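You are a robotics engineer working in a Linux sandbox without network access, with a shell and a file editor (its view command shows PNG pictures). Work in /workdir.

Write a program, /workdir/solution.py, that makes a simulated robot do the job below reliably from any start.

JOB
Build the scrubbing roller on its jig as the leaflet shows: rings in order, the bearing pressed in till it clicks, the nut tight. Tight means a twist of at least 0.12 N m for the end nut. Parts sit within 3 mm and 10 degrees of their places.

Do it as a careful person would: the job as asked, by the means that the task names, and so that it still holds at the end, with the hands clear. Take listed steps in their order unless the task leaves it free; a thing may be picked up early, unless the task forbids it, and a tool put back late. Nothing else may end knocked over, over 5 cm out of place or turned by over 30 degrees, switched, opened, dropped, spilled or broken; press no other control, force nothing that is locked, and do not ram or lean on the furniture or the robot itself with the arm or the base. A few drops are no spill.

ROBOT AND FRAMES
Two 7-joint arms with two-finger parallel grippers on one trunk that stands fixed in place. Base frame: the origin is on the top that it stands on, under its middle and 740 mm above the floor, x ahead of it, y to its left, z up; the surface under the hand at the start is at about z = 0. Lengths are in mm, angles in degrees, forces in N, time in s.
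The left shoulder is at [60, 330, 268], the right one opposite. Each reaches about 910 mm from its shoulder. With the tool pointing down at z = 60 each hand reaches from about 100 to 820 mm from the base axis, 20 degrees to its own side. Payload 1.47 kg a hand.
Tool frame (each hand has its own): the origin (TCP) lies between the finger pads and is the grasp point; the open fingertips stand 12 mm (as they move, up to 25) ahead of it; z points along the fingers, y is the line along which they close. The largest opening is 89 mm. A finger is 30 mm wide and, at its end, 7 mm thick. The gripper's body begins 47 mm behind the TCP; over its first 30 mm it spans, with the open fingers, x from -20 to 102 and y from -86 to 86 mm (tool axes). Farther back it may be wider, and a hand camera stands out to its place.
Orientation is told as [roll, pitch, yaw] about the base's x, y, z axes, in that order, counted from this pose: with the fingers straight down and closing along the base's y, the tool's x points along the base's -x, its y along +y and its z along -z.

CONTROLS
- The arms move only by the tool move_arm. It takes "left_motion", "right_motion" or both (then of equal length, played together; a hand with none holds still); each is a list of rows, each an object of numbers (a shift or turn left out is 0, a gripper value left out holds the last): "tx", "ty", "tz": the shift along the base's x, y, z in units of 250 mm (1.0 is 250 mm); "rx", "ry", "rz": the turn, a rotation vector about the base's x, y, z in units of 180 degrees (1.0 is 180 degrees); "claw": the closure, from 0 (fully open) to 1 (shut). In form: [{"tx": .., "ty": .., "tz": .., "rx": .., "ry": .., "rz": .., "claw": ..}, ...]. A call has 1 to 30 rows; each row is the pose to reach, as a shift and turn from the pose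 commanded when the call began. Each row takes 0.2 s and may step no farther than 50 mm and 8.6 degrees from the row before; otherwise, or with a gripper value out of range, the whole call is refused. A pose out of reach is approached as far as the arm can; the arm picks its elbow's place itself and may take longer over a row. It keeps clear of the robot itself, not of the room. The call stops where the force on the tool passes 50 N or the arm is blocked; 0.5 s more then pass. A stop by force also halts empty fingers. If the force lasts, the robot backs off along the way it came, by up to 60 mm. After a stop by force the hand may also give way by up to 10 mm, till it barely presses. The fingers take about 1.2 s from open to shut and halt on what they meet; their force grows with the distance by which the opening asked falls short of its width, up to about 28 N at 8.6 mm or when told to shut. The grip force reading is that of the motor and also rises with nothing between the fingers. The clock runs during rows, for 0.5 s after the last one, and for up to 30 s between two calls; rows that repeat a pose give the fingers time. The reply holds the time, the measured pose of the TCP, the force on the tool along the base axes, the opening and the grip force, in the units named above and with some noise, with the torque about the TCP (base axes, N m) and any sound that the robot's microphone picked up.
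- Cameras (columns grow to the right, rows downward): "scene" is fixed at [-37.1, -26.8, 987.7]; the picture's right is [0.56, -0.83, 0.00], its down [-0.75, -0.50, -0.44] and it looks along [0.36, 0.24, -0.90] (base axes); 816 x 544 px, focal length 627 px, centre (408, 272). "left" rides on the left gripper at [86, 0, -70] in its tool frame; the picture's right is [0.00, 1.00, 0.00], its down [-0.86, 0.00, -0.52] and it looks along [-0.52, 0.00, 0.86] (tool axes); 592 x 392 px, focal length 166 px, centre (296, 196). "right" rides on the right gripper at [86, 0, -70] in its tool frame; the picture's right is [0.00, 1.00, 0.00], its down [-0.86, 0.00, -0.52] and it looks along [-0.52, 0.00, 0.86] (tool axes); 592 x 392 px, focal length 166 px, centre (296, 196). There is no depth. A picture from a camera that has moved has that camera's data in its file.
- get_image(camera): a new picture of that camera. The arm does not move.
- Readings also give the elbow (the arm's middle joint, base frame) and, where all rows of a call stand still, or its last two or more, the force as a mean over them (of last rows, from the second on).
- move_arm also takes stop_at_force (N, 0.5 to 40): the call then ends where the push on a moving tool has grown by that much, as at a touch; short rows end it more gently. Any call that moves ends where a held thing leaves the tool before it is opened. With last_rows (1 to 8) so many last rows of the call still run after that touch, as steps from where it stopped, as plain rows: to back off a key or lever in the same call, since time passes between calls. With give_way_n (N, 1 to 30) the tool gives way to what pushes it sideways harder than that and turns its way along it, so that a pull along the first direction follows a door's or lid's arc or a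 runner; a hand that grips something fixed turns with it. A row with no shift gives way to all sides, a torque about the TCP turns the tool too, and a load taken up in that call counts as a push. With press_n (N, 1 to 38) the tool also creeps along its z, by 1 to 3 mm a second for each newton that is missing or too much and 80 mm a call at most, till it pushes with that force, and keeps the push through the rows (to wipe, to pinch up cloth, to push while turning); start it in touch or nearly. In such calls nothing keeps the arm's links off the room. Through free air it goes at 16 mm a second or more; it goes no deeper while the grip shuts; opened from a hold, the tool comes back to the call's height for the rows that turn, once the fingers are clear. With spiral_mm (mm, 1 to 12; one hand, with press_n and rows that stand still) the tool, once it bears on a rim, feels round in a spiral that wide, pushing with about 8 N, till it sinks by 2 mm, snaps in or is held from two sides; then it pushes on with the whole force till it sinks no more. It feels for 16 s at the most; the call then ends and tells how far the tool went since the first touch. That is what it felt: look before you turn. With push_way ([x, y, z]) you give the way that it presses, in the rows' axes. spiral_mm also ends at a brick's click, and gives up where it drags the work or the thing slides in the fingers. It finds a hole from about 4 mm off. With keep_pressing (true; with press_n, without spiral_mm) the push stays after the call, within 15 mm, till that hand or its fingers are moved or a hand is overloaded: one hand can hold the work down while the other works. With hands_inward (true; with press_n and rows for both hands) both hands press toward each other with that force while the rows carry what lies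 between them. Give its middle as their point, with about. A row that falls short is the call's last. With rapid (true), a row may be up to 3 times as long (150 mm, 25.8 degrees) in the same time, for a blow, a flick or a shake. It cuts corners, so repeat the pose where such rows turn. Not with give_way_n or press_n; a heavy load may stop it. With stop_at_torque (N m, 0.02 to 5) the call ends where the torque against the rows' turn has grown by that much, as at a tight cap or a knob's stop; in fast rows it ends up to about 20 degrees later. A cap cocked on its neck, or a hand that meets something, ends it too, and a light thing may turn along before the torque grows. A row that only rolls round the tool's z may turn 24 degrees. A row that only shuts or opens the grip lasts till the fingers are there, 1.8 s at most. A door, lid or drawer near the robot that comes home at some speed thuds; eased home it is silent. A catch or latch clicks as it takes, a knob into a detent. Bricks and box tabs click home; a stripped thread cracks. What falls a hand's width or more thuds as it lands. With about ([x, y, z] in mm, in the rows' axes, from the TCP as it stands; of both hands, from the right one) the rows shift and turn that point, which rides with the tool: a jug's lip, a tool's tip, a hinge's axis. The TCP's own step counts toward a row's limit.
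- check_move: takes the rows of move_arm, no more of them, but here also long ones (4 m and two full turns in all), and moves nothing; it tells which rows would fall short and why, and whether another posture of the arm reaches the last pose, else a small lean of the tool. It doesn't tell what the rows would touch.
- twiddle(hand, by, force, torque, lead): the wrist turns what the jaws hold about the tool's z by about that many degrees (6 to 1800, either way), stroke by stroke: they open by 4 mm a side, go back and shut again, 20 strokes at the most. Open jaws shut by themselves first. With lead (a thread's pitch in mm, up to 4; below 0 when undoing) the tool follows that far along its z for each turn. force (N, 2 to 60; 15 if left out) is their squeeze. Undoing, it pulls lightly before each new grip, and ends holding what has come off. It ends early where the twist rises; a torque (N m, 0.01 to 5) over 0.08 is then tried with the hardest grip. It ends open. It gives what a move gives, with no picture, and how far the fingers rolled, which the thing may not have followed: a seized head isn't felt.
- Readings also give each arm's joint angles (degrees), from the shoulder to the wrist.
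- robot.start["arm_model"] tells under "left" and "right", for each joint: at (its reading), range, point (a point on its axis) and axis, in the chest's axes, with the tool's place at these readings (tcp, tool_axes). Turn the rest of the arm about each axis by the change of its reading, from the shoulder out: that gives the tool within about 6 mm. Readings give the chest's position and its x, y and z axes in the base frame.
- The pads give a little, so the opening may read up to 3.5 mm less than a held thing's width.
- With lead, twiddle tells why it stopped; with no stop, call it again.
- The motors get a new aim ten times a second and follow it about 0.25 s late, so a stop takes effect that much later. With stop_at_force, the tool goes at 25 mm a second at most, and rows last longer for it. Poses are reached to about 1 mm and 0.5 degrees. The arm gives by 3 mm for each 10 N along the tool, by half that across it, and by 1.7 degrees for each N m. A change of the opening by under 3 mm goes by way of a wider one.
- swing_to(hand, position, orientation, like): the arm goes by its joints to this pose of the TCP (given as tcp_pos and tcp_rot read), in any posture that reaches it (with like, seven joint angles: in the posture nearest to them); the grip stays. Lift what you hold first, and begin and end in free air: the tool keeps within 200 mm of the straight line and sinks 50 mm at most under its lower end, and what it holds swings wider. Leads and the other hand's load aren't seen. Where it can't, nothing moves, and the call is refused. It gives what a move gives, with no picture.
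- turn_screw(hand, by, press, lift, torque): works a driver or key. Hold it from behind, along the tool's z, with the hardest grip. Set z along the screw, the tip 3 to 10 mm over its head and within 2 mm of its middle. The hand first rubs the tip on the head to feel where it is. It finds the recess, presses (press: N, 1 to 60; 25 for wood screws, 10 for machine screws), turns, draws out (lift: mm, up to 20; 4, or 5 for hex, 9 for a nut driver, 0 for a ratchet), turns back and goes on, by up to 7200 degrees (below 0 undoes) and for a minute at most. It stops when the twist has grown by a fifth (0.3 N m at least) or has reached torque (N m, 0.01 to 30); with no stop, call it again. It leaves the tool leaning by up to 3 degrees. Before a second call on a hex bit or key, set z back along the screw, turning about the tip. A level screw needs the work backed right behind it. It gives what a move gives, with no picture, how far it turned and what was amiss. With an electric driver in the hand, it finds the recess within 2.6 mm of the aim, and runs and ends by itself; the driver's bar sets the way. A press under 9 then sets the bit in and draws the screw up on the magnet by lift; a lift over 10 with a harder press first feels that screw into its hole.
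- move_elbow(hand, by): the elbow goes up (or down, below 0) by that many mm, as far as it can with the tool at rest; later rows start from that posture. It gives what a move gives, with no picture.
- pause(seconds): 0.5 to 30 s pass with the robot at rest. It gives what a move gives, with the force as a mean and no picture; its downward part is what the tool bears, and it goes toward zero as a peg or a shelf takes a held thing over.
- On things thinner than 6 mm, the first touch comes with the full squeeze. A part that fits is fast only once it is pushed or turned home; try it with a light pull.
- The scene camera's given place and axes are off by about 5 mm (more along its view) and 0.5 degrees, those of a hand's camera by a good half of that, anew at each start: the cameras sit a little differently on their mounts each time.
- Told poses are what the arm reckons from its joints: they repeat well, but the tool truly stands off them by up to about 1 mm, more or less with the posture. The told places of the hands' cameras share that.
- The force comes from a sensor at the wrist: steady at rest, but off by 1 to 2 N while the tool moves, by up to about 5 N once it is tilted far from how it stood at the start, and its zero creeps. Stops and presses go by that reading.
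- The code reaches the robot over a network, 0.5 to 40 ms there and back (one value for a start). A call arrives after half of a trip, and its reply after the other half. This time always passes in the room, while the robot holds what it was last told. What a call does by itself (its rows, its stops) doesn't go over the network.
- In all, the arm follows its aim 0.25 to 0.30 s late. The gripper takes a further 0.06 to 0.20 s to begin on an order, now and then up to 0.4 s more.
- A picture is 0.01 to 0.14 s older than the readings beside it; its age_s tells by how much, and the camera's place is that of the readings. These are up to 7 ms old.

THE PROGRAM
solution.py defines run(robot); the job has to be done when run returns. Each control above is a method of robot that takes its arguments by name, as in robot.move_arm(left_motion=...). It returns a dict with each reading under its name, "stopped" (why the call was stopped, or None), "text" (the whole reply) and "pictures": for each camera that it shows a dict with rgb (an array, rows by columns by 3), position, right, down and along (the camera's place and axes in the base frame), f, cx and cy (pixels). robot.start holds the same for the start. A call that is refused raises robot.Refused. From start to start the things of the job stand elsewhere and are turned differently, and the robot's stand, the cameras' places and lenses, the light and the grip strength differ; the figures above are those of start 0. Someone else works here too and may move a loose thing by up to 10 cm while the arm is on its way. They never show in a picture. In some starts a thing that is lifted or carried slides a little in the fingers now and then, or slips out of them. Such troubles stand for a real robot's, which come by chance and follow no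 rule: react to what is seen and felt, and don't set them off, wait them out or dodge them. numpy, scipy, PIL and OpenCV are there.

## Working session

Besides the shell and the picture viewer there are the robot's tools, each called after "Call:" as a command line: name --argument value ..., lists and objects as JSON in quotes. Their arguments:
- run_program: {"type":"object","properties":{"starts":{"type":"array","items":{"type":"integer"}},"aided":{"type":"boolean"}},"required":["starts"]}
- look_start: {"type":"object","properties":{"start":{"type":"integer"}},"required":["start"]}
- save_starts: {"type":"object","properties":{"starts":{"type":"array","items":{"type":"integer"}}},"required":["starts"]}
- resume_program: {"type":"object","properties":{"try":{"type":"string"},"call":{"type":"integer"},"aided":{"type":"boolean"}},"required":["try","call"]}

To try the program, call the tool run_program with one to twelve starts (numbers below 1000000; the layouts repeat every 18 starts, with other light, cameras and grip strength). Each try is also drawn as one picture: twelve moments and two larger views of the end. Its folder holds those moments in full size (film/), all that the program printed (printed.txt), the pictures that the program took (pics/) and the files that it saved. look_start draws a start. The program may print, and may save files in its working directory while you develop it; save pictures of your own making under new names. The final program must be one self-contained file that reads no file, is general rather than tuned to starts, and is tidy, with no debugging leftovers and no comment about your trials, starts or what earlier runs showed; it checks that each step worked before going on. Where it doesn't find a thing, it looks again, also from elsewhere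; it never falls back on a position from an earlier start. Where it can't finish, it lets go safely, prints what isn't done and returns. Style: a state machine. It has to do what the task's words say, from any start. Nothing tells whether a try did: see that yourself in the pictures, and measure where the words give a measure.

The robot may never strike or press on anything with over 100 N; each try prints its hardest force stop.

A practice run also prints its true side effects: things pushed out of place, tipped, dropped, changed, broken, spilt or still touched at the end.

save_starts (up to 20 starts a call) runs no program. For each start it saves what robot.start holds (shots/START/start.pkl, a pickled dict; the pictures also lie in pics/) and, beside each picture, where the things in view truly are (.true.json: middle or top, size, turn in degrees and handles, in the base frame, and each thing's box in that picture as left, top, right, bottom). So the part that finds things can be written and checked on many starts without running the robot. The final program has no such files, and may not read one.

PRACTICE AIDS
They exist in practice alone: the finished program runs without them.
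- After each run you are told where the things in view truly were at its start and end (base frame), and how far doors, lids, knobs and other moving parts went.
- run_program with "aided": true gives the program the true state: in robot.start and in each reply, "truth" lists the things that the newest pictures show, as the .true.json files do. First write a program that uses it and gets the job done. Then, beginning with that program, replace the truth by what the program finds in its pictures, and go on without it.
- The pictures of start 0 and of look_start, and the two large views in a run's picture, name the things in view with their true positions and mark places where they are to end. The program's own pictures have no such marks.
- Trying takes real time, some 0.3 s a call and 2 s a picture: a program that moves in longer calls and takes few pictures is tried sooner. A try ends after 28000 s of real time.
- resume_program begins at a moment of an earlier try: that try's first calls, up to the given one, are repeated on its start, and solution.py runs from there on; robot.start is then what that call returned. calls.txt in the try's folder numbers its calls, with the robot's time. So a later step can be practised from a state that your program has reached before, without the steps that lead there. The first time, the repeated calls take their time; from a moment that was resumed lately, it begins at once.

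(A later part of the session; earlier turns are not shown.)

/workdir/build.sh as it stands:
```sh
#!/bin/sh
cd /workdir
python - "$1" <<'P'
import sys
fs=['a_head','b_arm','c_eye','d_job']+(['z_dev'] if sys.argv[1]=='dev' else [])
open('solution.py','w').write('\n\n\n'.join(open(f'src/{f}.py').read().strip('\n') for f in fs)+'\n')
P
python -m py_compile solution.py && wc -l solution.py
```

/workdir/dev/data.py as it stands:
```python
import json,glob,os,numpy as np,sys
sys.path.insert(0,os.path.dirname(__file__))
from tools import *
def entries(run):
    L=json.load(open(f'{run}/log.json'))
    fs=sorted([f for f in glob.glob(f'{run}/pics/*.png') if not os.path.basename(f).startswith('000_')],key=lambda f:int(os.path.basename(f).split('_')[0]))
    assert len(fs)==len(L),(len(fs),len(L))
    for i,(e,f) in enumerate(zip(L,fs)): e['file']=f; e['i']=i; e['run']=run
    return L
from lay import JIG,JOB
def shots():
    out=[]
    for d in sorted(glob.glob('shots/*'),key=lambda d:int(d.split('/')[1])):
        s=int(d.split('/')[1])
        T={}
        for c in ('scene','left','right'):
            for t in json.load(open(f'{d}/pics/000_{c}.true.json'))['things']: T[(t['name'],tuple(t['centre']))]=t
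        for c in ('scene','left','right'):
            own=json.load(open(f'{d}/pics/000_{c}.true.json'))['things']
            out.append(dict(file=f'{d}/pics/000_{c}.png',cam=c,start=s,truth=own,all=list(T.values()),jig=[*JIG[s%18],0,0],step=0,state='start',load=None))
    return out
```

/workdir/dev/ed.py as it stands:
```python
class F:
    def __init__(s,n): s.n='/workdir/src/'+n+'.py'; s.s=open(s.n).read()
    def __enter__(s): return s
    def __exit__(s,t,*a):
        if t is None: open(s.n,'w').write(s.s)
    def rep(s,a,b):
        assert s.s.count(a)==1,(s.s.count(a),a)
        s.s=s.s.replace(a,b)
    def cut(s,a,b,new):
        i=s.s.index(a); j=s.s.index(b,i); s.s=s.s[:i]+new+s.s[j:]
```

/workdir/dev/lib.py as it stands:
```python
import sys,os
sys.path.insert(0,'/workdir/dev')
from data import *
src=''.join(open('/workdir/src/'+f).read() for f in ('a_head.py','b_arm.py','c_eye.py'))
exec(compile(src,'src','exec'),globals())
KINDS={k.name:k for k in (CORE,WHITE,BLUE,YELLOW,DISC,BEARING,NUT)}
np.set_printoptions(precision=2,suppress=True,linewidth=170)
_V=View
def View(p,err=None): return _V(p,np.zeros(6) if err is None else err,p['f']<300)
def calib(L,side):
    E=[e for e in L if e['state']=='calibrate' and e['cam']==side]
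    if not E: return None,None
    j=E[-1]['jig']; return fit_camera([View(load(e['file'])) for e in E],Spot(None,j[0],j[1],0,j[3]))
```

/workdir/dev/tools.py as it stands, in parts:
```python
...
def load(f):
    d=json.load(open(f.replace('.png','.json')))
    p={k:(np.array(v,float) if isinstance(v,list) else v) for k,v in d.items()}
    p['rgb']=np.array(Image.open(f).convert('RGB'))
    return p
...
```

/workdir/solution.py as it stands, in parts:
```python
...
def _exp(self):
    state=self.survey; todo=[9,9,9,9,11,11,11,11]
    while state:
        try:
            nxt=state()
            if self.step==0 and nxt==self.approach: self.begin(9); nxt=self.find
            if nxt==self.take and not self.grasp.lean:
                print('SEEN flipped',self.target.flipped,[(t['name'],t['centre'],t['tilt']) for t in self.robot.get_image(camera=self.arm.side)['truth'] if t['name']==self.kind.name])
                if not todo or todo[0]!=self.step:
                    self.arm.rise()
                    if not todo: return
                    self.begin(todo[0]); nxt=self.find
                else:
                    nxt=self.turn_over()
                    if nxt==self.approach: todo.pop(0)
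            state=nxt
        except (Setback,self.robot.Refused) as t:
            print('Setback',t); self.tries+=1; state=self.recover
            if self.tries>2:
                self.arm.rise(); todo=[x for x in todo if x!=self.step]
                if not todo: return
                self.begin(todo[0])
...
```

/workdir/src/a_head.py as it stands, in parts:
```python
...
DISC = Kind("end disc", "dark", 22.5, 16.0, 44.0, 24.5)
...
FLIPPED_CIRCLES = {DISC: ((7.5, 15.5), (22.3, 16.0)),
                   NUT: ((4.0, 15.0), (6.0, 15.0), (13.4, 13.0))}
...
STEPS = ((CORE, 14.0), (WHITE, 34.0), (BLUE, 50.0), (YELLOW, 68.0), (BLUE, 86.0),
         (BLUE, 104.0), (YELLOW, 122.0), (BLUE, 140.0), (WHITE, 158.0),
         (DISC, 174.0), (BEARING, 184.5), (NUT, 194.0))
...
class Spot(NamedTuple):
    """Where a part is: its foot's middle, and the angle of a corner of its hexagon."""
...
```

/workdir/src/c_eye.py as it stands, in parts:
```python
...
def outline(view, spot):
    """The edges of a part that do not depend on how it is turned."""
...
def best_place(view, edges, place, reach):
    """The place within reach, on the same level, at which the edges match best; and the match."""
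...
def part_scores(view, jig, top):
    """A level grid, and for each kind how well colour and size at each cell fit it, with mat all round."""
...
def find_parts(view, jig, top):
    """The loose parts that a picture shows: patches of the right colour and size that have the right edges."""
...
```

Call:
run_program --starts '[300,301,304,305]' --aided true

```text
start 300: the program ran to its end; ended at 780 s after 386 calls; force stops 0; side effects: none; picture: runs/034_start300/film.png
truly, at the start (base frame, mm): roller core middle [496.0, -31.0, 94.0], turned -119.0 degrees; climbing ring middle [365.0, 327.0, 8.0], turned 121.0 degrees; blue brush ring middle [265.0, 420.0, 9.0], turned 106.0 degrees; yellow brush ring middle [184.0, 218.0, 9.0], turned -63.0 degrees; blue brush ring middle [317.0, -134.0, 9.0], turned 168.0 degrees; yellow brush ring middle [225.0, 101.0, 9.0], turned 114.0 degrees; blue brush ring middle [470.0, 376.0, 9.0], turned -35.0 degrees; climbing ring middle [469.0, -173.0, 8.0], turned 142.0 degrees; end disc middle [509.0, 200.0, 8.0], turned 106.0 degrees; roller bearing middle [497.0, 298.0, 4.0], turned -30.0 degrees; end nut middle [426.0, 242.0, 8.0], turned -26.0 degrees; roller leaflet middle [664.0, 200.0, 133.0], turned -90.0 degrees; carton of skimmer baskets middle [655.0, -200.0, 70.0], turned -94.0 degrees; carton of backwash hose middle [655.0, 650.0, 40.0], turned -92.0 degrees
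truly, at the end (base frame, mm): roller core middle [496.0, -31.0, 94.0], turned -119.0 degrees; climbing ring middle [365.0, 327.0, 8.0], turned 121.0 degrees; blue brush ring middle [265.0, 420.0, 9.0], turned 106.0 degrees; yellow brush ring middle [184.0, 218.0, 9.0], turned -63.0 degrees; blue brush ring middle [317.0, -134.0, 9.0], turned 168.0 degrees; yellow brush ring middle [225.0, 101.0, 9.0], turned 114.0 degrees; blue brush ring middle [470.0, 376.0, 9.0], turned -35.0 degrees; climbing ring middle [469.0, -173.0, 8.0], turned 142.0 degrees; end disc middle [369.0, 60.0, 8.0], turned 84.0 degrees; roller bearing middle [497.0, 298.0, 4.0], turned -30.0 degrees; end nut middle [374.0, 440.0, 8.0], turned -15.0 degrees; roller leaflet middle [664.0, 200.0, 133.0], turned -90.0 degrees; carton of backwash hose middle [655.0, 650.0, 40.0], turned -92.0 degrees
Setback the end disc is not under the hand

start 301: the program ran to its end; ended at 729 s after 371 calls; force stops 0; side effects: none; picture: runs/034_start301/film.png
truly, at the start (base frame, mm): roller core middle [390.0, -350.0, 94.0], turned -41.0 degrees; climbing ring middle [251.0, -262.0, 8.0], turned 68.0 degrees; blue brush ring middle [154.0, -17.0, 9.0], turned -60.0 degrees; yellow brush ring middle [242.0, 108.0, 9.0], turned 53.0 degrees; blue brush ring middle [420.0, -17.0, 9.0], turned 35.0 degrees; blue brush ring middle [502.0, -435.0, 9.0], turned 17.0 degrees; yellow brush ring middle [153.0, -261.0, 9.0], turned -60.0 degrees; blue brush ring middle [276.0, -87.0, 9.0], turned 135.0 degrees; climbing ring middle [160.0, -147.0, 8.0], turned 18.0 degrees; end disc middle [251.0, 9.0, 8.0], turned -159.0 degrees; roller bearing middle [522.0, 12.0, 4.0], turned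 -77.0 degrees; end nut middle [299.0, -481.0, 8.0], turned 20.0 degrees; roller leaflet middle [665.0, -196.0, 133.0], turned -91.0 degrees; carton of skimmer baskets middle [655.0, -600.0, 70.0], turned -94.0 degrees; carton of backwash hose middle [655.0, 250.0, 40.0], turned -92.0 degrees
truly, at the end (base frame, mm): roller core middle [390.0, -350.0, 94.0], turned -41.0 degrees; climbing ring middle [251.0, -262.0, 8.0], turned 68.0 degrees; blue brush ring middle [154.0, -17.0, 9.0], turned -60.0 degrees; yellow brush ring middle [242.0, 108.0, 9.0], turned 53.0 degrees; blue brush ring middle [420.0, -17.0, 9.0], turned 35.0 degrees; blue brush ring middle [502.0, -435.0, 9.0], turned 17.0 degrees; yellow brush ring middle [153.0, -261.0, 9.0], turned -60.0 degrees; blue brush ring middle [276.0, -87.0, 9.0], turned 135.0 degrees; climbing ring middle [160.0, -147.0, 8.0], turned 18.0 degrees; end disc middle [398.0, 139.0, 8.0], turned 138.0 degrees; roller bearing middle [522.0, 12.0, 4.0], turned -77.0 degrees; end nut middle [301.0, -586.0, 8.0], turned -1.0 degrees; thrust collar middle [235.0, 588.0, 4.0], turned -90.0 degrees; spider gasket middle [275.0, 695.0, 9.0], turned -70.0 degrees; valve rotor middle [290.0, 490.0, 50.0], turned -60.0 degrees; carton of skimmer baskets middle [655.0, -600.0, 70.0], turned -94.0 degrees
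Setback the jaws did not close well on the end disc
Setback the jaws did not close well on the end disc
Setback the end disc is not under the hand
Setback the end nut slipped out of the hand

start 304: the program ran to its end; ended at 744 s after 388 calls; force stops 0; side effects: none; picture: runs/034_start304/film.png
truly, at the start (base frame, mm): roller core middle [190.0, 95.0, 94.0], turned 90.0 degrees; climbing ring middle [477.0, 250.0, 8.0], turned -39.0 degrees; blue brush ring middle [502.0, -136.0, 9.0], turned 11.0 degrees; yellow brush ring middle [185.0, 189.0, 9.0], turned 111.0 degrees; blue brush ring middle [442.0, 394.0, 9.0], turned 177.0 degrees; blue brush ring middle [359.0, -104.0, 9.0], turned -106.0 degrees; yellow brush ring middle [376.0, -15.0, 9.0], turned -90.0 degrees; blue brush ring middle [432.0, 128.0, 9.0], turned 59.0 degrees; climbing ring middle [254.0, -4.0, 8.0], turned -156.0 degrees; end disc middle [461.0, 31.0, 8.0], turned 117.0 degrees; roller bearing middle [255.0, 176.0, 4.0], turned 7.0 degrees; end nut middle [470.0, -62.0, 8.0], turned -108.0 degrees; carton of backwash hose middle [655.0, 550.0, 40.0], turned -92.0 degrees; roller leaflet middle [666.0, 105.0, 133.0], turned -90.0 degrees
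truly, at the end (base frame, mm): roller core middle [190.0, 95.0, 94.0], turned 90.0 degrees; climbing ring middle [477.0, 250.0, 8.0], turned -39.0 degrees; blue brush ring middle [502.0, -136.0, 9.0], turned 11.0 degrees; yellow brush ring middle [185.0, 189.0, 9.0], turned 111.0 degrees; blue brush ring middle [442.0, 394.0, 9.0], turned 177.0 degrees; blue brush ring middle [359.0, -104.0, 9.0], turned -106.0 degrees; yellow brush ring middle [376.0, -15.0, 9.0], turned -90.0 degrees; blue brush ring middle [432.0, 128.0, 9.0], turned 59.0 degrees; climbing ring middle [254.0, -4.0, 8.0], turned -156.0 degrees; end disc middle [336.0, -160.0, 8.0], turned 89.0 degrees; roller bearing middle [255.0, 176.0, 4.0], turned 7.0 degrees; end nut middle [426.0, -205.0, 8.0], turned -150.0 degrees; carton of skimmer baskets middle [655.0, -300.0, 70.0], turned -94.0 degrees; valve rotor middle [290.0, 790.0, 50.0], turned -60.0 degrees; thrust collar middle [235.0, 888.0, 4.0], turned -90.0 degrees; roller leaflet middle [666.0, 105.0, 133.0], turned -90.0 degrees
Setback the end disc is not under the hand

start 305: the program ran to its end; ended at 730 s after 369 calls; force stops 0; side effects: none; picture: runs/034_start305/film.png
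truly, at the start (base frame, mm): roller core middle [434.0, -26.0, 94.0], turned -55.0 degrees; climbing ring middle [327.0, 542.0, 8.0], turned 178.0 degrees; blue brush ring middle [224.0, 112.0, 9.0], turned -105.0 degrees; yellow brush ring middle [392.0, 292.0, 9.0], turned -56.0 degrees; blue brush ring middle [231.0, 371.0, 9.0], turned -33.0 degrees; blue brush ring middle [461.0, -127.0, 9.0], turned 121.0 degrees; yellow brush ring middle [268.0, -136.0, 9.0], turned 32.0 degrees; blue brush ring middle [458.0, 195.0, 9.0], turned 30.0 degrees; climbing ring middle [227.0, 226.0, 8.0], turned 154.0 degrees; end disc middle [315.0, 432.0, 8.0], turned 72.0 degrees; roller bearing middle [240.0, 298.0, 4.0], turned 11.0 degrees; end nut middle [501.0, 84.0, 8.0], turned -26.0 degrees; roller leaflet middle [652.0, 172.0, 133.0], turned -94.0 degrees; carton of skimmer baskets middle [655.0, -250.0, 70.0], turned -94.0 degrees; carton of backwash hose middle [655.0, 600.0, 40.0], turned -92.0 degrees
truly, at the end (base frame, mm): roller core middle [434.0, -26.0, 94.0], turned -55.0 degrees; climbing ring middle [327.0, 542.0, 8.0], turned 178.0 degrees; blue brush ring middle [224.0, 112.0, 9.0], turned -105.0 degrees; yellow brush ring middle [392.0, 292.0, 9.0], turned -56.0 degrees; blue brush ring middle [231.0, 371.0, 9.0], turned -33.0 degrees; blue brush ring middle [461.0, -127.0, 9.0], turned 121.0 degrees; yellow brush ring middle [268.0, -136.0, 9.0], turned 32.0 degrees; blue brush ring middle [458.0, 195.0, 9.0], turned 30.0 degrees; climbing ring middle [227.0, 226.0, 8.0], turned 154.0 degrees; end disc middle [308.0, 430.0, 8.0], turned 74.0 degrees; roller bearing middle [240.0, 298.0, 4.0], turned 11.0 degrees; end nut middle [255.0,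 -27.0, 8.0], turned -14.0 degrees; valve rotor middle [290.0, 840.0, 50.0], turned -60.0 degrees; thrust collar middle [235.0, 938.0, 4.0], turned -90.0 degrees
```

```bash
cd /workdir && for r in runs/034_*; do echo == $r; grep -E "SEEN|Setback|turn_over|set_aside|check:" $r/dev.txt | cut -c1-170 | sed 's/SEEN flipped//; s/\[[0-9]*\] //' | tr '\n' ';'; echo; done
```

```text
== runs/034_start300
 False [('end disc', [509.0, 200.0, 8.0], 0)];turn_over   ;set_aside   ; False [('end disc', [440.0, 60.0, 8.0], 0)];turn_over   ;set_aside   ;Setback the end disc is not under the hand; False [('end disc', [365.0, 65.0, 8.0], 0)];turn_over   ; True [('end disc', [367.0, 62.0, 8.0], 180)];turn_over   ; False [('end disc', [367.0, 63.0, 8.0], 0)];turn_over   ; True [('end disc', [368.0, 61.0, 8.0], 180)];turn_over   ; False [('end disc', [369.0, 60.0, 8.0], 0)];set_aside   ; False [('end nut', [380.0, 439.0, 8.0], 0)];turn_over   ; True [('end nut', [378.0, 440.0, 8.0], 180)];turn_over   ; False [('end nut', [378.0, 441.0, 8.0], 0)];turn_over   ; True [];turn_over   ; False [('end nut', [374.0, 440.0, 8.0], 0)];
== runs/034_start301
 False [('end disc', [251.0, 9.0, 8.0], 0)];turn_over   ;set_aside   ; False [('end disc', [300.0, 19.0, 8.0], 0)];turn_over   ;set_aside   ; False [('end disc', [361.0, 99.0, 8.0], 0)];turn_over   ;Setback the jaws did not close well on the end disc; True [('end disc', [351.0, 63.0, 8.0], 180)];turn_over   ;Setback the jaws did not close well on the end disc; True [('end disc', [351.0, 95.0, 8.0], 180)];turn_over   ; False [('end disc', [349.0, 95.0, 8.0], 0)];turn_over   ;Setback the end disc is not under the hand; False [('end nut', [299.0, -481.0, 8.0], 0)];turn_over   ;Setback the end nut slipped out of the hand; True [('end nut', [306.0, -591.0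, 8.0], 180)];turn_over   ; False [('end nut', [307.0, -590.0, 8.0], 0)];turn_over   ; True [('end nut', [305.0, -589.0, 8.0], 180)];turn_over   ; False [('end nut', [303.0, -589.0, 8.0], 0)];turn_over   ; True [('end nut', [301.0, -586.0, 8.0], 180)];
== runs/034_start304
 False [('end disc', [461.0, 31.0, 8.0], 0)];turn_over   ;set_aside   ;Setback the end disc is not under the hand; False [('end disc', [334.0, -159.0, 8.0], 0)];turn_over   ; True [('end disc', [332.0, -159.0, 8.0], 180)];turn_over   ; False [('end disc', [333.0, -159.0, 8.0], 0)];turn_over   ; True [('end disc', [336.0, -159.0, 8.0], 180)];turn_over   ; False [('end disc', [336.0, -160.0, 8.0], 0)]; False [('end nut', [470.0, -62.0, 8.0], 0)];turn_over   ;set_aside   ; False [('end nut', [461.0, -59.0, 8.0], 0)];turn_over   ;set_aside   ; False [('end nut', [420.0, -200.0, 8.0], 0)];turn_over   ; True [('end nut', [422.0, -202.0, 8.0], 180)];turn_over   ; False [('end nut', [423.0, -202.0, 8.0], 0)];turn_over   ; True [('end nut', [425.0, -204.0, 8.0], 180)];turn_over   ; False [('end nut', [426.0, -205.0, 8.0], 0)];
== runs/034_start305
 False [('end disc', [315.0, 432.0, 8.0], 0)];turn_over   ; True [('end disc', [311.0, 430.0, 8.0], 180)];turn_over   ; False [('end disc', [310.0, 430.0, 8.0], 0)];turn_over   ; True [('end disc', [310.0, 430.0, 8.0], 180)];turn_over   ; False [('end disc', [308.0, 430.0, 8.0], 0)];set_aside   ; False [('end nut', [340.0, -49.0, 8.0], 0)];turn_over   ;set_aside   ; False [('end nut', [260.0, -29.0, 8.0], 0)];turn_over   ; True [('end nut', [258.0, -29.0, 8.0], 180)];turn_over   ; False [('end nut', [258.0, -28.0, 8.0], 0)];turn_over   ; True [('end nut', [256.0, -28.0, 8.0], 180)];turn_over   ; False [('end nut', [255.0, -27.0, 8.0], 0)];
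```

```bash
cd /workdir && for s in 300 304; do grep -B17 -A3 "not under" runs/034_start$s/dev.txt | cut -c1-175; done
```

```text
SEEN flipped False [('end disc', [440.0, 60.0, 8.0], 0)]
[9] turn_over   
    178 l [440.6, 59.8, 24.2] [0.2, 0.0, 159.5] F [-0.3, 0.2, -0.2] gap 43.9 J3 30   
[9] set_aside   
    180 l [440.5, 59.6, 257.8] [-0.1, 0.0, 159.7] F [-0.3, 0.1, -1.5] gap 43.9 J3 37   
    181 l [379.9, -20.9, 258.0] [-0.1, -0.1, 147.6] F [-0.4, -0.6, -1.0] gap 43.9 J3 43   
    190 l [380.2, -20.7, 49.0] [0.1, 0.3, 147.2] F [0.1, 0.1, -0.4] gap 43.9 J3 38  {'stop_at_force': 4.0} 
    193 l [380.5, -21.4, 24.5] [0.1, 0.3, 147.2] F [-0.1, -0.1, -0.3] gap 43.9 J3 35  {'stop_at_force': 4.0} ['stopped in row 10 (left hand): the force on the tool changed by 
    194 l [380.2, -20.5, 24.3] [-0.1, -0.2, 147.2] F [-0.4, 0.3, -0.4] gap 65.6 J3 35   
    196 l [380.3, -20.7, 257.8] [-0.1, 0.0, 147.2] F [-0.2, -0.1, -0.3] gap 65.6 J3 44   
[9] approach  [380.0, -20.8, 0.0, 0.0, 0.0] 
    197 l [380.2, -20.7, 257.5] [-0.1, -0.2, 147.2] F [-0.3, 0.1, -0.9] gap 65.6 J3 44   
    198 l [380.1, -20.8, 257.4] [-0.1, -0.2, 132.4] F [-0.4, -0.2, -0.6] gap 65.6 J3 44   
    pic#21 left 
[9] close_in   
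    207 l [379.0, -21.0, 64.5] [-0.1, -0.2, 132.5] F [-0.2, -0.1, -0.4] gap 65.6 J3 39  {'stop_at_force': 5} 
    pic#22 left 
Setback the end disc is not under the hand
[9] recover   
    208 l [379.1, -20.8, 64.7] [-0.1, -0.2, 132.5] F [-0.3, 0.1, -0.1] gap 65.6 J3 39   
    210 l [379.9, -20.3, 259.0] [-0.1, 0.0, 132.5] F [-0.4, 0.2, -0.1] gap 65.6 J3 45   
SEEN flipped False [('end disc', [461.0, 31.0, 8.0], 0)]
[9] turn_over   
    132 r [461.0, 31.5, 24.8] [0.0, 0.1, -122.9] F [0.2, -0.2, 0.3] gap 44.8 J3 18   
[9] set_aside   
    134 r [460.9, 31.0, 257.8] [0.0, 0.1, -122.8] F [0.0, -0.3, 0.0] gap 44.8 J3 23   
    136 r [419.8, -199.9, 257.5] [0.1, 0.0, -129.9] F [0.3, -0.4, -0.3] gap 44.8 J3 10   
    145 r [419.9, -199.9, 49.6] [0.1, -0.1, -129.9] F [0.2, 0.1, 0.0] gap 44.8 J3 11  {'stop_at_force': 4.0} 
    148 r [420.6, -199.2, 24.8] [0.1, 0.0, -130.4] F [0.0, -0.2, 0.5] gap 44.8 J3 11  {'stop_at_force': 4.0} ['stopped in row 10 (right hand): the force on the tool changed by
    149 r [420.3, -200.3, 24.7] [0.1, 0.0, -130.4] F [-0.1, -0.1, 0.1] gap 66.3 J3 11   
    151 r [419.7, -199.7, 258.2] [0.1, 0.1, -130.4] F [0.1, 0.1, -0.2] gap 66.3 J3 10   
[9] approach  [420.0, -199.9, 0.0, 0.0, 0.0] 
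    152 r [419.8, -199.6, 257.9] [0.1, 0.0, -130.4] F [0.1, 0.2, -0.1] gap 66.3 J3 10   
    153 r [420.2, -200.6, 257.6] [0.0, -0.1, -159.9] F [0.1, -0.2, -0.1] gap 66.3 J3 13   
    pic#18 right 
[9] close_in   
    162 r [419.9, -199.8, 64.5] [0.0, -0.1, -159.8] F [0.5, 0.0, 0.2] gap 66.3 J3 15  {'stop_at_force': 5} 
    pic#19 right 
Setback the end disc is not under the hand
[9] recover   
    163 r [419.9, -200.1, 64.4] [0.0, -0.1, -159.8] F [0.2, -0.1, 0.2] gap 66.3 J3 15   
    164 r [419.4, -200.1, 257.7] [-0.2, 0.0, -160.2] F [0.6, -0.1, -0.6] gap 66.3 J3 13   
```

```bash
cd /workdir && cat > dev/ev_flip.py <<'E'
import sys; sys.path.insert(0,'dev')
from lib import *
from multiprocessing import Pool
def one(run):
    out=[]
    try: L=entries(run)
    except Exception as e: return out
    cal={}
    for e in L:
        if e['step'] not in (9,11) or e['state'] not in ('close_in','line_up') or e['cam']=='scene': continue
        kind=STEPS[e['step']][0]
        if e['cam'] not in cal:
            try: cal[e['cam']]=calib(L,e['cam'])[0]
            except Exception: cal[e['cam']]=None
        v=View(load(e['file']),cal[e['cam']])
        if e['state']=='line_up': sp=Spot(kind,e['tcp'][0],e['tcp'][1],e['tcp'][2]-kind.hold)
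        elif e['target']: sp=Spot(kind,*e['target'][:3])
        else: continue
        tilt=[t['tilt'] for t in e['truth'] or [] if t['name']==kind.name]
        m=[best_place(v,outline(v,sp._replace(flipped=s)),np.array(sp[1:4],float),12)[1] for s in (False,True)]
        stage='held' if e['state']=='line_up' else 'low' if e['tcp'][2]<35 else 'high'
        if abs(e['rot'][1])>5: stage='lean'
        if max(m)>0.32: out.append((kind.name,stage,tilt[0] if tilt else None,m[0],m[1],e['file']))
    return out
runs=sorted(r for r in glob.glob('runs/*') if os.path.exists(r+'/log.json'))
R=[x for o in Pool(8).map(one,runs) for x in o]
import collections
G=collections.defaultdict(list)
for r in R: G[(r[0],r[1],str(r[2] if r[2] in (0,180,None) else 'odd'))].append(r)
for k in sorted(G):
    d=np.array([r[4]-r[3] for r in G[k]]); print(k,len(d),'flipped-upright: min %.3f med %.3f max %.3f'%(d.min(),np.median(d),d.max()),'n>0:',(d>0).sum(), G[k][d.argmin() if k[2]=='180' else d.argmax()][5][5:])
E
python dev/ev_flip.py
```

```text
('end disc', 'held', '0') 33 flipped-upright: min -0.174 med -0.136 max -0.094 n>0: 0 022_start50/pics/284_left.png
('end disc', 'held', 'odd') 1 flipped-upright: min -0.175 med -0.175 max -0.175 n>0: 0 021_start27/pics/582_right.png
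('end disc', 'high', '0') 59 flipped-upright: min -0.205 med -0.154 max -0.057 n>0: 0 020_start23/pics/363_right.png
('end disc', 'high', '180') 11 flipped-upright: min 0.258 med 0.274 max 0.340 n>0: 11 034_start304/pics/135_right.png
('end disc', 'high', 'None') 1 flipped-upright: min 0.306 med 0.306 max 0.306 n>0: 1 031_start303/pics/119_right.png
('end disc', 'lean', '0') 6 flipped-upright: min -0.201 med -0.170 max -0.147 n>0: 0 025_start45/pics/319_left.png
('end disc', 'low', '0') 83 flipped-upright: min -0.241 med -0.189 max -0.113 n>0: 0 034_start300/pics/068_left.png
('end disc', 'low', '180') 22 flipped-upright: min 0.259 med 0.306 max 0.357 n>0: 22 034_start301/pics/137_left.png
('end disc', 'low', 'None') 2 flipped-upright: min 0.339 med 0.341 max 0.344 n>0: 2 031_start303/pics/123_right.png
('end nut', 'held', '0') 28 flipped-upright: min -0.096 med -0.043 max 0.008 n>0: 1 022_start40/pics/355_right.png
('end nut', 'held', 'odd') 6 flipped-upright: min -0.090 med -0.051 max -0.018 n>0: 0 019_start29/pics/500_right.png
('end nut', 'high', '0') 61 flipped-upright: min -0.021 med -0.014 max -0.004 n>0: 0 019_start29/pics/493_right.png
('end nut', 'high', '180') 12 flipped-upright: min 0.008 med 0.014 max 0.020 n>0: 12 034_start301/pics/272_right.png
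('end nut', 'high', 'None') 1 flipped-upright: min 0.013 med 0.013 max 0.013 n>0: 1 034_start300/pics/393_left.png
('end nut', 'lean', '0') 11 flipped-upright: min -0.026 med -0.011 max -0.003 n>0: 0 025_start40/pics/371_left.png
('end nut', 'low', '0') 84 flipped-upright: min -0.074 med -0.047 max -0.012 n>0: 0 022_start40/pics/351_right.png
('end nut', 'low', '180') 24 flipped-upright: min 0.037 med 0.066 max 0.080 n>0: 24 031_start300/pics/288_left.png
('end nut', 'low', 'None') 2 flipped-upright: min 0.051 med 0.054 max 0.057 n>0: 2 034_start300/pics/397_left.png
```

```bash
cd /workdir && cat > /tmp/e.py <<'E'
import sys; sys.path.insert(0,'dev')
from ed import F
with F('c_eye') as f:
    f.cut('''    fits = [(*best_place(view, outline(view, spot._replace(flipped=side))''','''    if match < (0.21''','''    def fit(flipped):
        return best_place(view, outline(view, spot._replace(flipped=flipped)), np.array(spot[1:4], float), reach)

    flipped = spot.kind in FLIPPED_CIRCLES and bool(fit(True)[1] > fit(False)[1] + 0.015)
    place, match = fit(flipped)
''')
with F('d_job') as f:
    f.rep('''                break
        return self.take
''','''                break
        return self.turn_over if self.target.flipped and not self.grasp.lean else self.take
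''')
E
python /tmp/e.py; cat > /tmp/n3.py <<'E'
import sys; sys.path.insert(0,'dev')
from lib import *
for run in sorted(glob.glob('runs/03[14]_*')):
    L=entries(run)
    for e in L:
        T=[t for t in e['truth'] or [] if t['name'] in('end disc','end nut') and t['tilt']==180]
        if not T or (e['cam']!='scene' and e['tcp'][2]<200): continue
        v=View(load(e['file'])); jig=Spot(None,*e['jig'][:4])
        for t in T:
            k=KINDS[t['name']]; sp=Spot(k,*t['centre'][:2])
            grid,sc=part_scores(v,jig,14); near=np.linalg.norm(grid[...,:2]-sp.xy,axis=2)<10
            F=[s.kind.name for s in find_parts(v,jig,14) if math.dist(s.xy,sp.xy)<15]
            if sc[k][near].max()>0 and (k is DISC or not F): print(run[-8:],e['cam'],k.name,'score %.2f'%sc[k][near].max(),[round(float(best_place(v,outline(v,sp._replace(flipped=s)),np.array(sp[1:4],float),7)[1]),2) for s in (False,True)],F)
E
python /tmp/n3.py
```

```text
start300 left end disc score 0.95 [0.27, 0.47] ['end disc']
start301 left end disc score 0.90 [0.2, 0.41] []
start301 scene end disc score 0.86 [0.28, 0.44] ['end disc']
start301 left end disc score 0.89 [0.23, 0.42] ['end disc']
start301 left end disc score 0.93 [0.24, 0.44] ['end disc']
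start301 left end disc score 0.94 [0.24, 0.45] ['end disc']
start301 left end disc score 0.94 [0.29, 0.48] ['end disc']
start300 left end disc score 0.95 [0.25, 0.47] ['end disc']
start300 left end disc score 0.95 [0.26, 0.47] ['end disc']
start301 scene end disc score 0.93 [0.29, 0.46] ['end disc']
start301 left end disc score 0.95 [0.26, 0.47] ['end disc']
start301 scene end disc score 0.94 [0.31, 0.48] ['end disc']
start301 left end disc score 0.94 [0.27, 0.48] ['end disc']
start301 left end disc score 0.95 [0.25, 0.39] ['end disc']
start301 left end disc score 0.95 [0.23, 0.44] ['end disc']
start301 scene end disc score 0.94 [0.32, 0.49] ['end disc']
start304 right end disc score 0.93 [0.27, 0.52] ['end disc']
start304 right end disc score 0.94 [0.26, 0.49] ['end disc']
start305 left end disc score 0.90 [0.26, 0.5] ['end disc']
start305 left end disc score 0.94 [0.27, 0.52] ['end disc']
```

```bash
cd /workdir && for r in 022_start42 025_start49 025_start51; do grep -B3 "slipped out" runs/$r/dev.txt | grep -v Setback | cut -c1-130; done
```

```text
    306 l [245.7, 406.9, 23.0] [0.1, 0.2, -157.6] F [0.3, -0.3, 0.0] gap 56.4  
[5] carry   
    310 l [246.3, 406.9, 258.5] [0.0, -0.2, -157.7] F [0.5, -0.2, -0.6] gap 0.0  ['heard: thud', 'stopped in row 11 (left hand): t
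[3] carry   
    303 r [298.5, -359.3, 258.0] [0.2, -0.1, 173.4] F [0.3, 0.0, -0.3] gap 56.9 J3 6   
    305 r [344.6, -260.8, 258.7] [0.0, 0.1, -157.9] F [0.1, 0.1, 0.0] gap 0.0 J3 12   ['heard: thud', 'stopped in row 8 (right han
--
[5] carry   
    402 r [154.7, -17.3, 258.3] [0.0, -0.1, -107.1] F [0.3, 0.0, -0.1] gap 56.9 J3 34   
    406 r [334.7, -165.7, 258.0] [0.0, 0.0, -133.2] F [0.6, -0.3, 0.0] gap 0.0 J3 16   ['heard: thud', 'stopped in row 13 (right h
--
[8] carry   
    571 r [180.2, -120.1, 258.3] [-0.1, 0.1, -119.4] F [0.2, -0.2, -0.3] gap 57.6 J3 23   
    573 r [279.9, -147.0, 257.7] [-0.3, -0.4, -146.3] F [0.0, -0.5, -0.2] gap 0.0 J3 22   ['heard: thud', 'stopped in row 8 (right
    393 l [301.1, 296.6, 257.4] [0.2, -14.1, -67.3] F [0.6, 0.3, -0.4] gap 56.3 J3 -7   
    394 l [301.2, 296.5, 257.5] [0.2, -14.2, -67.3] F [0.3, -0.5, -0.3] gap 56.3 J3 -7   
    396 l [301.3, 296.8, 223.6] [0.0, -14.1, -67.2] F [0.2, -0.5, -0.3] gap 0.0 J3 -7  {'stop_at_force': 4.0} ['heard: thud', 'sto
--
    542 l [299.8, 297.1, 258.0] [0.1, -14.0, -67.2] F [-0.3, -0.5, -1.0] gap 56.3 J3 -3   
    542 l [300.8, 296.9, 257.6] [0.1, -14.0, -67.1] F [-0.2, -0.6, -1.1] gap 56.3 J3 -2   
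    551 l [301.7, 296.9, 68.5] [-0.1, -14.0, -67.2] F [-0.1, -0.4, -0.7] gap 0.0 J3 -4  {'stop_at_force': 4.0} ['stopped in row 20
--
    1030 l [299.9, 296.9, 257.9] [0.0, -13.8, -67.4] F [-0.4, 0.6, -0.8] gap 56.3 J3 10   
    1030 l [301.3, 296.6, 258.0] [0.1, -13.8, -67.5] F [-0.7, 0.4, -0.8] gap 56.3 J3 10   
    1033 l [301.3, 297.0, 206.7] [-0.1, -13.8, -67.4] F [-0.4, 0.6, -0.7] gap 0.0 J3 12  {'stop_at_force': 4.0} ['heard: thud', 's
--
[7] set_aside   
    1276 l [175.3, 118.9, 257.3] [0.0, -29.9, -15.3] F [-0.2, 0.2, -0.6] gap 56.3 J3 -18   
    1283 l [283.0, 238.4, 257.8] [-0.2, -30.1, -153.9] F [-0.7, 0.4, 0.1] gap 0.0 J3 -40   ['heard: thud', 'stopped in row 28 (lef
```

```bash
cd /workdir && ./build.sh && awk 'length>118{print FILENAME": "FNR}' solution.py; python -m pyflakes solution.py 2>&1 | head
```

```text
1422 solution.py
python3.13: No module named pyflakes
```

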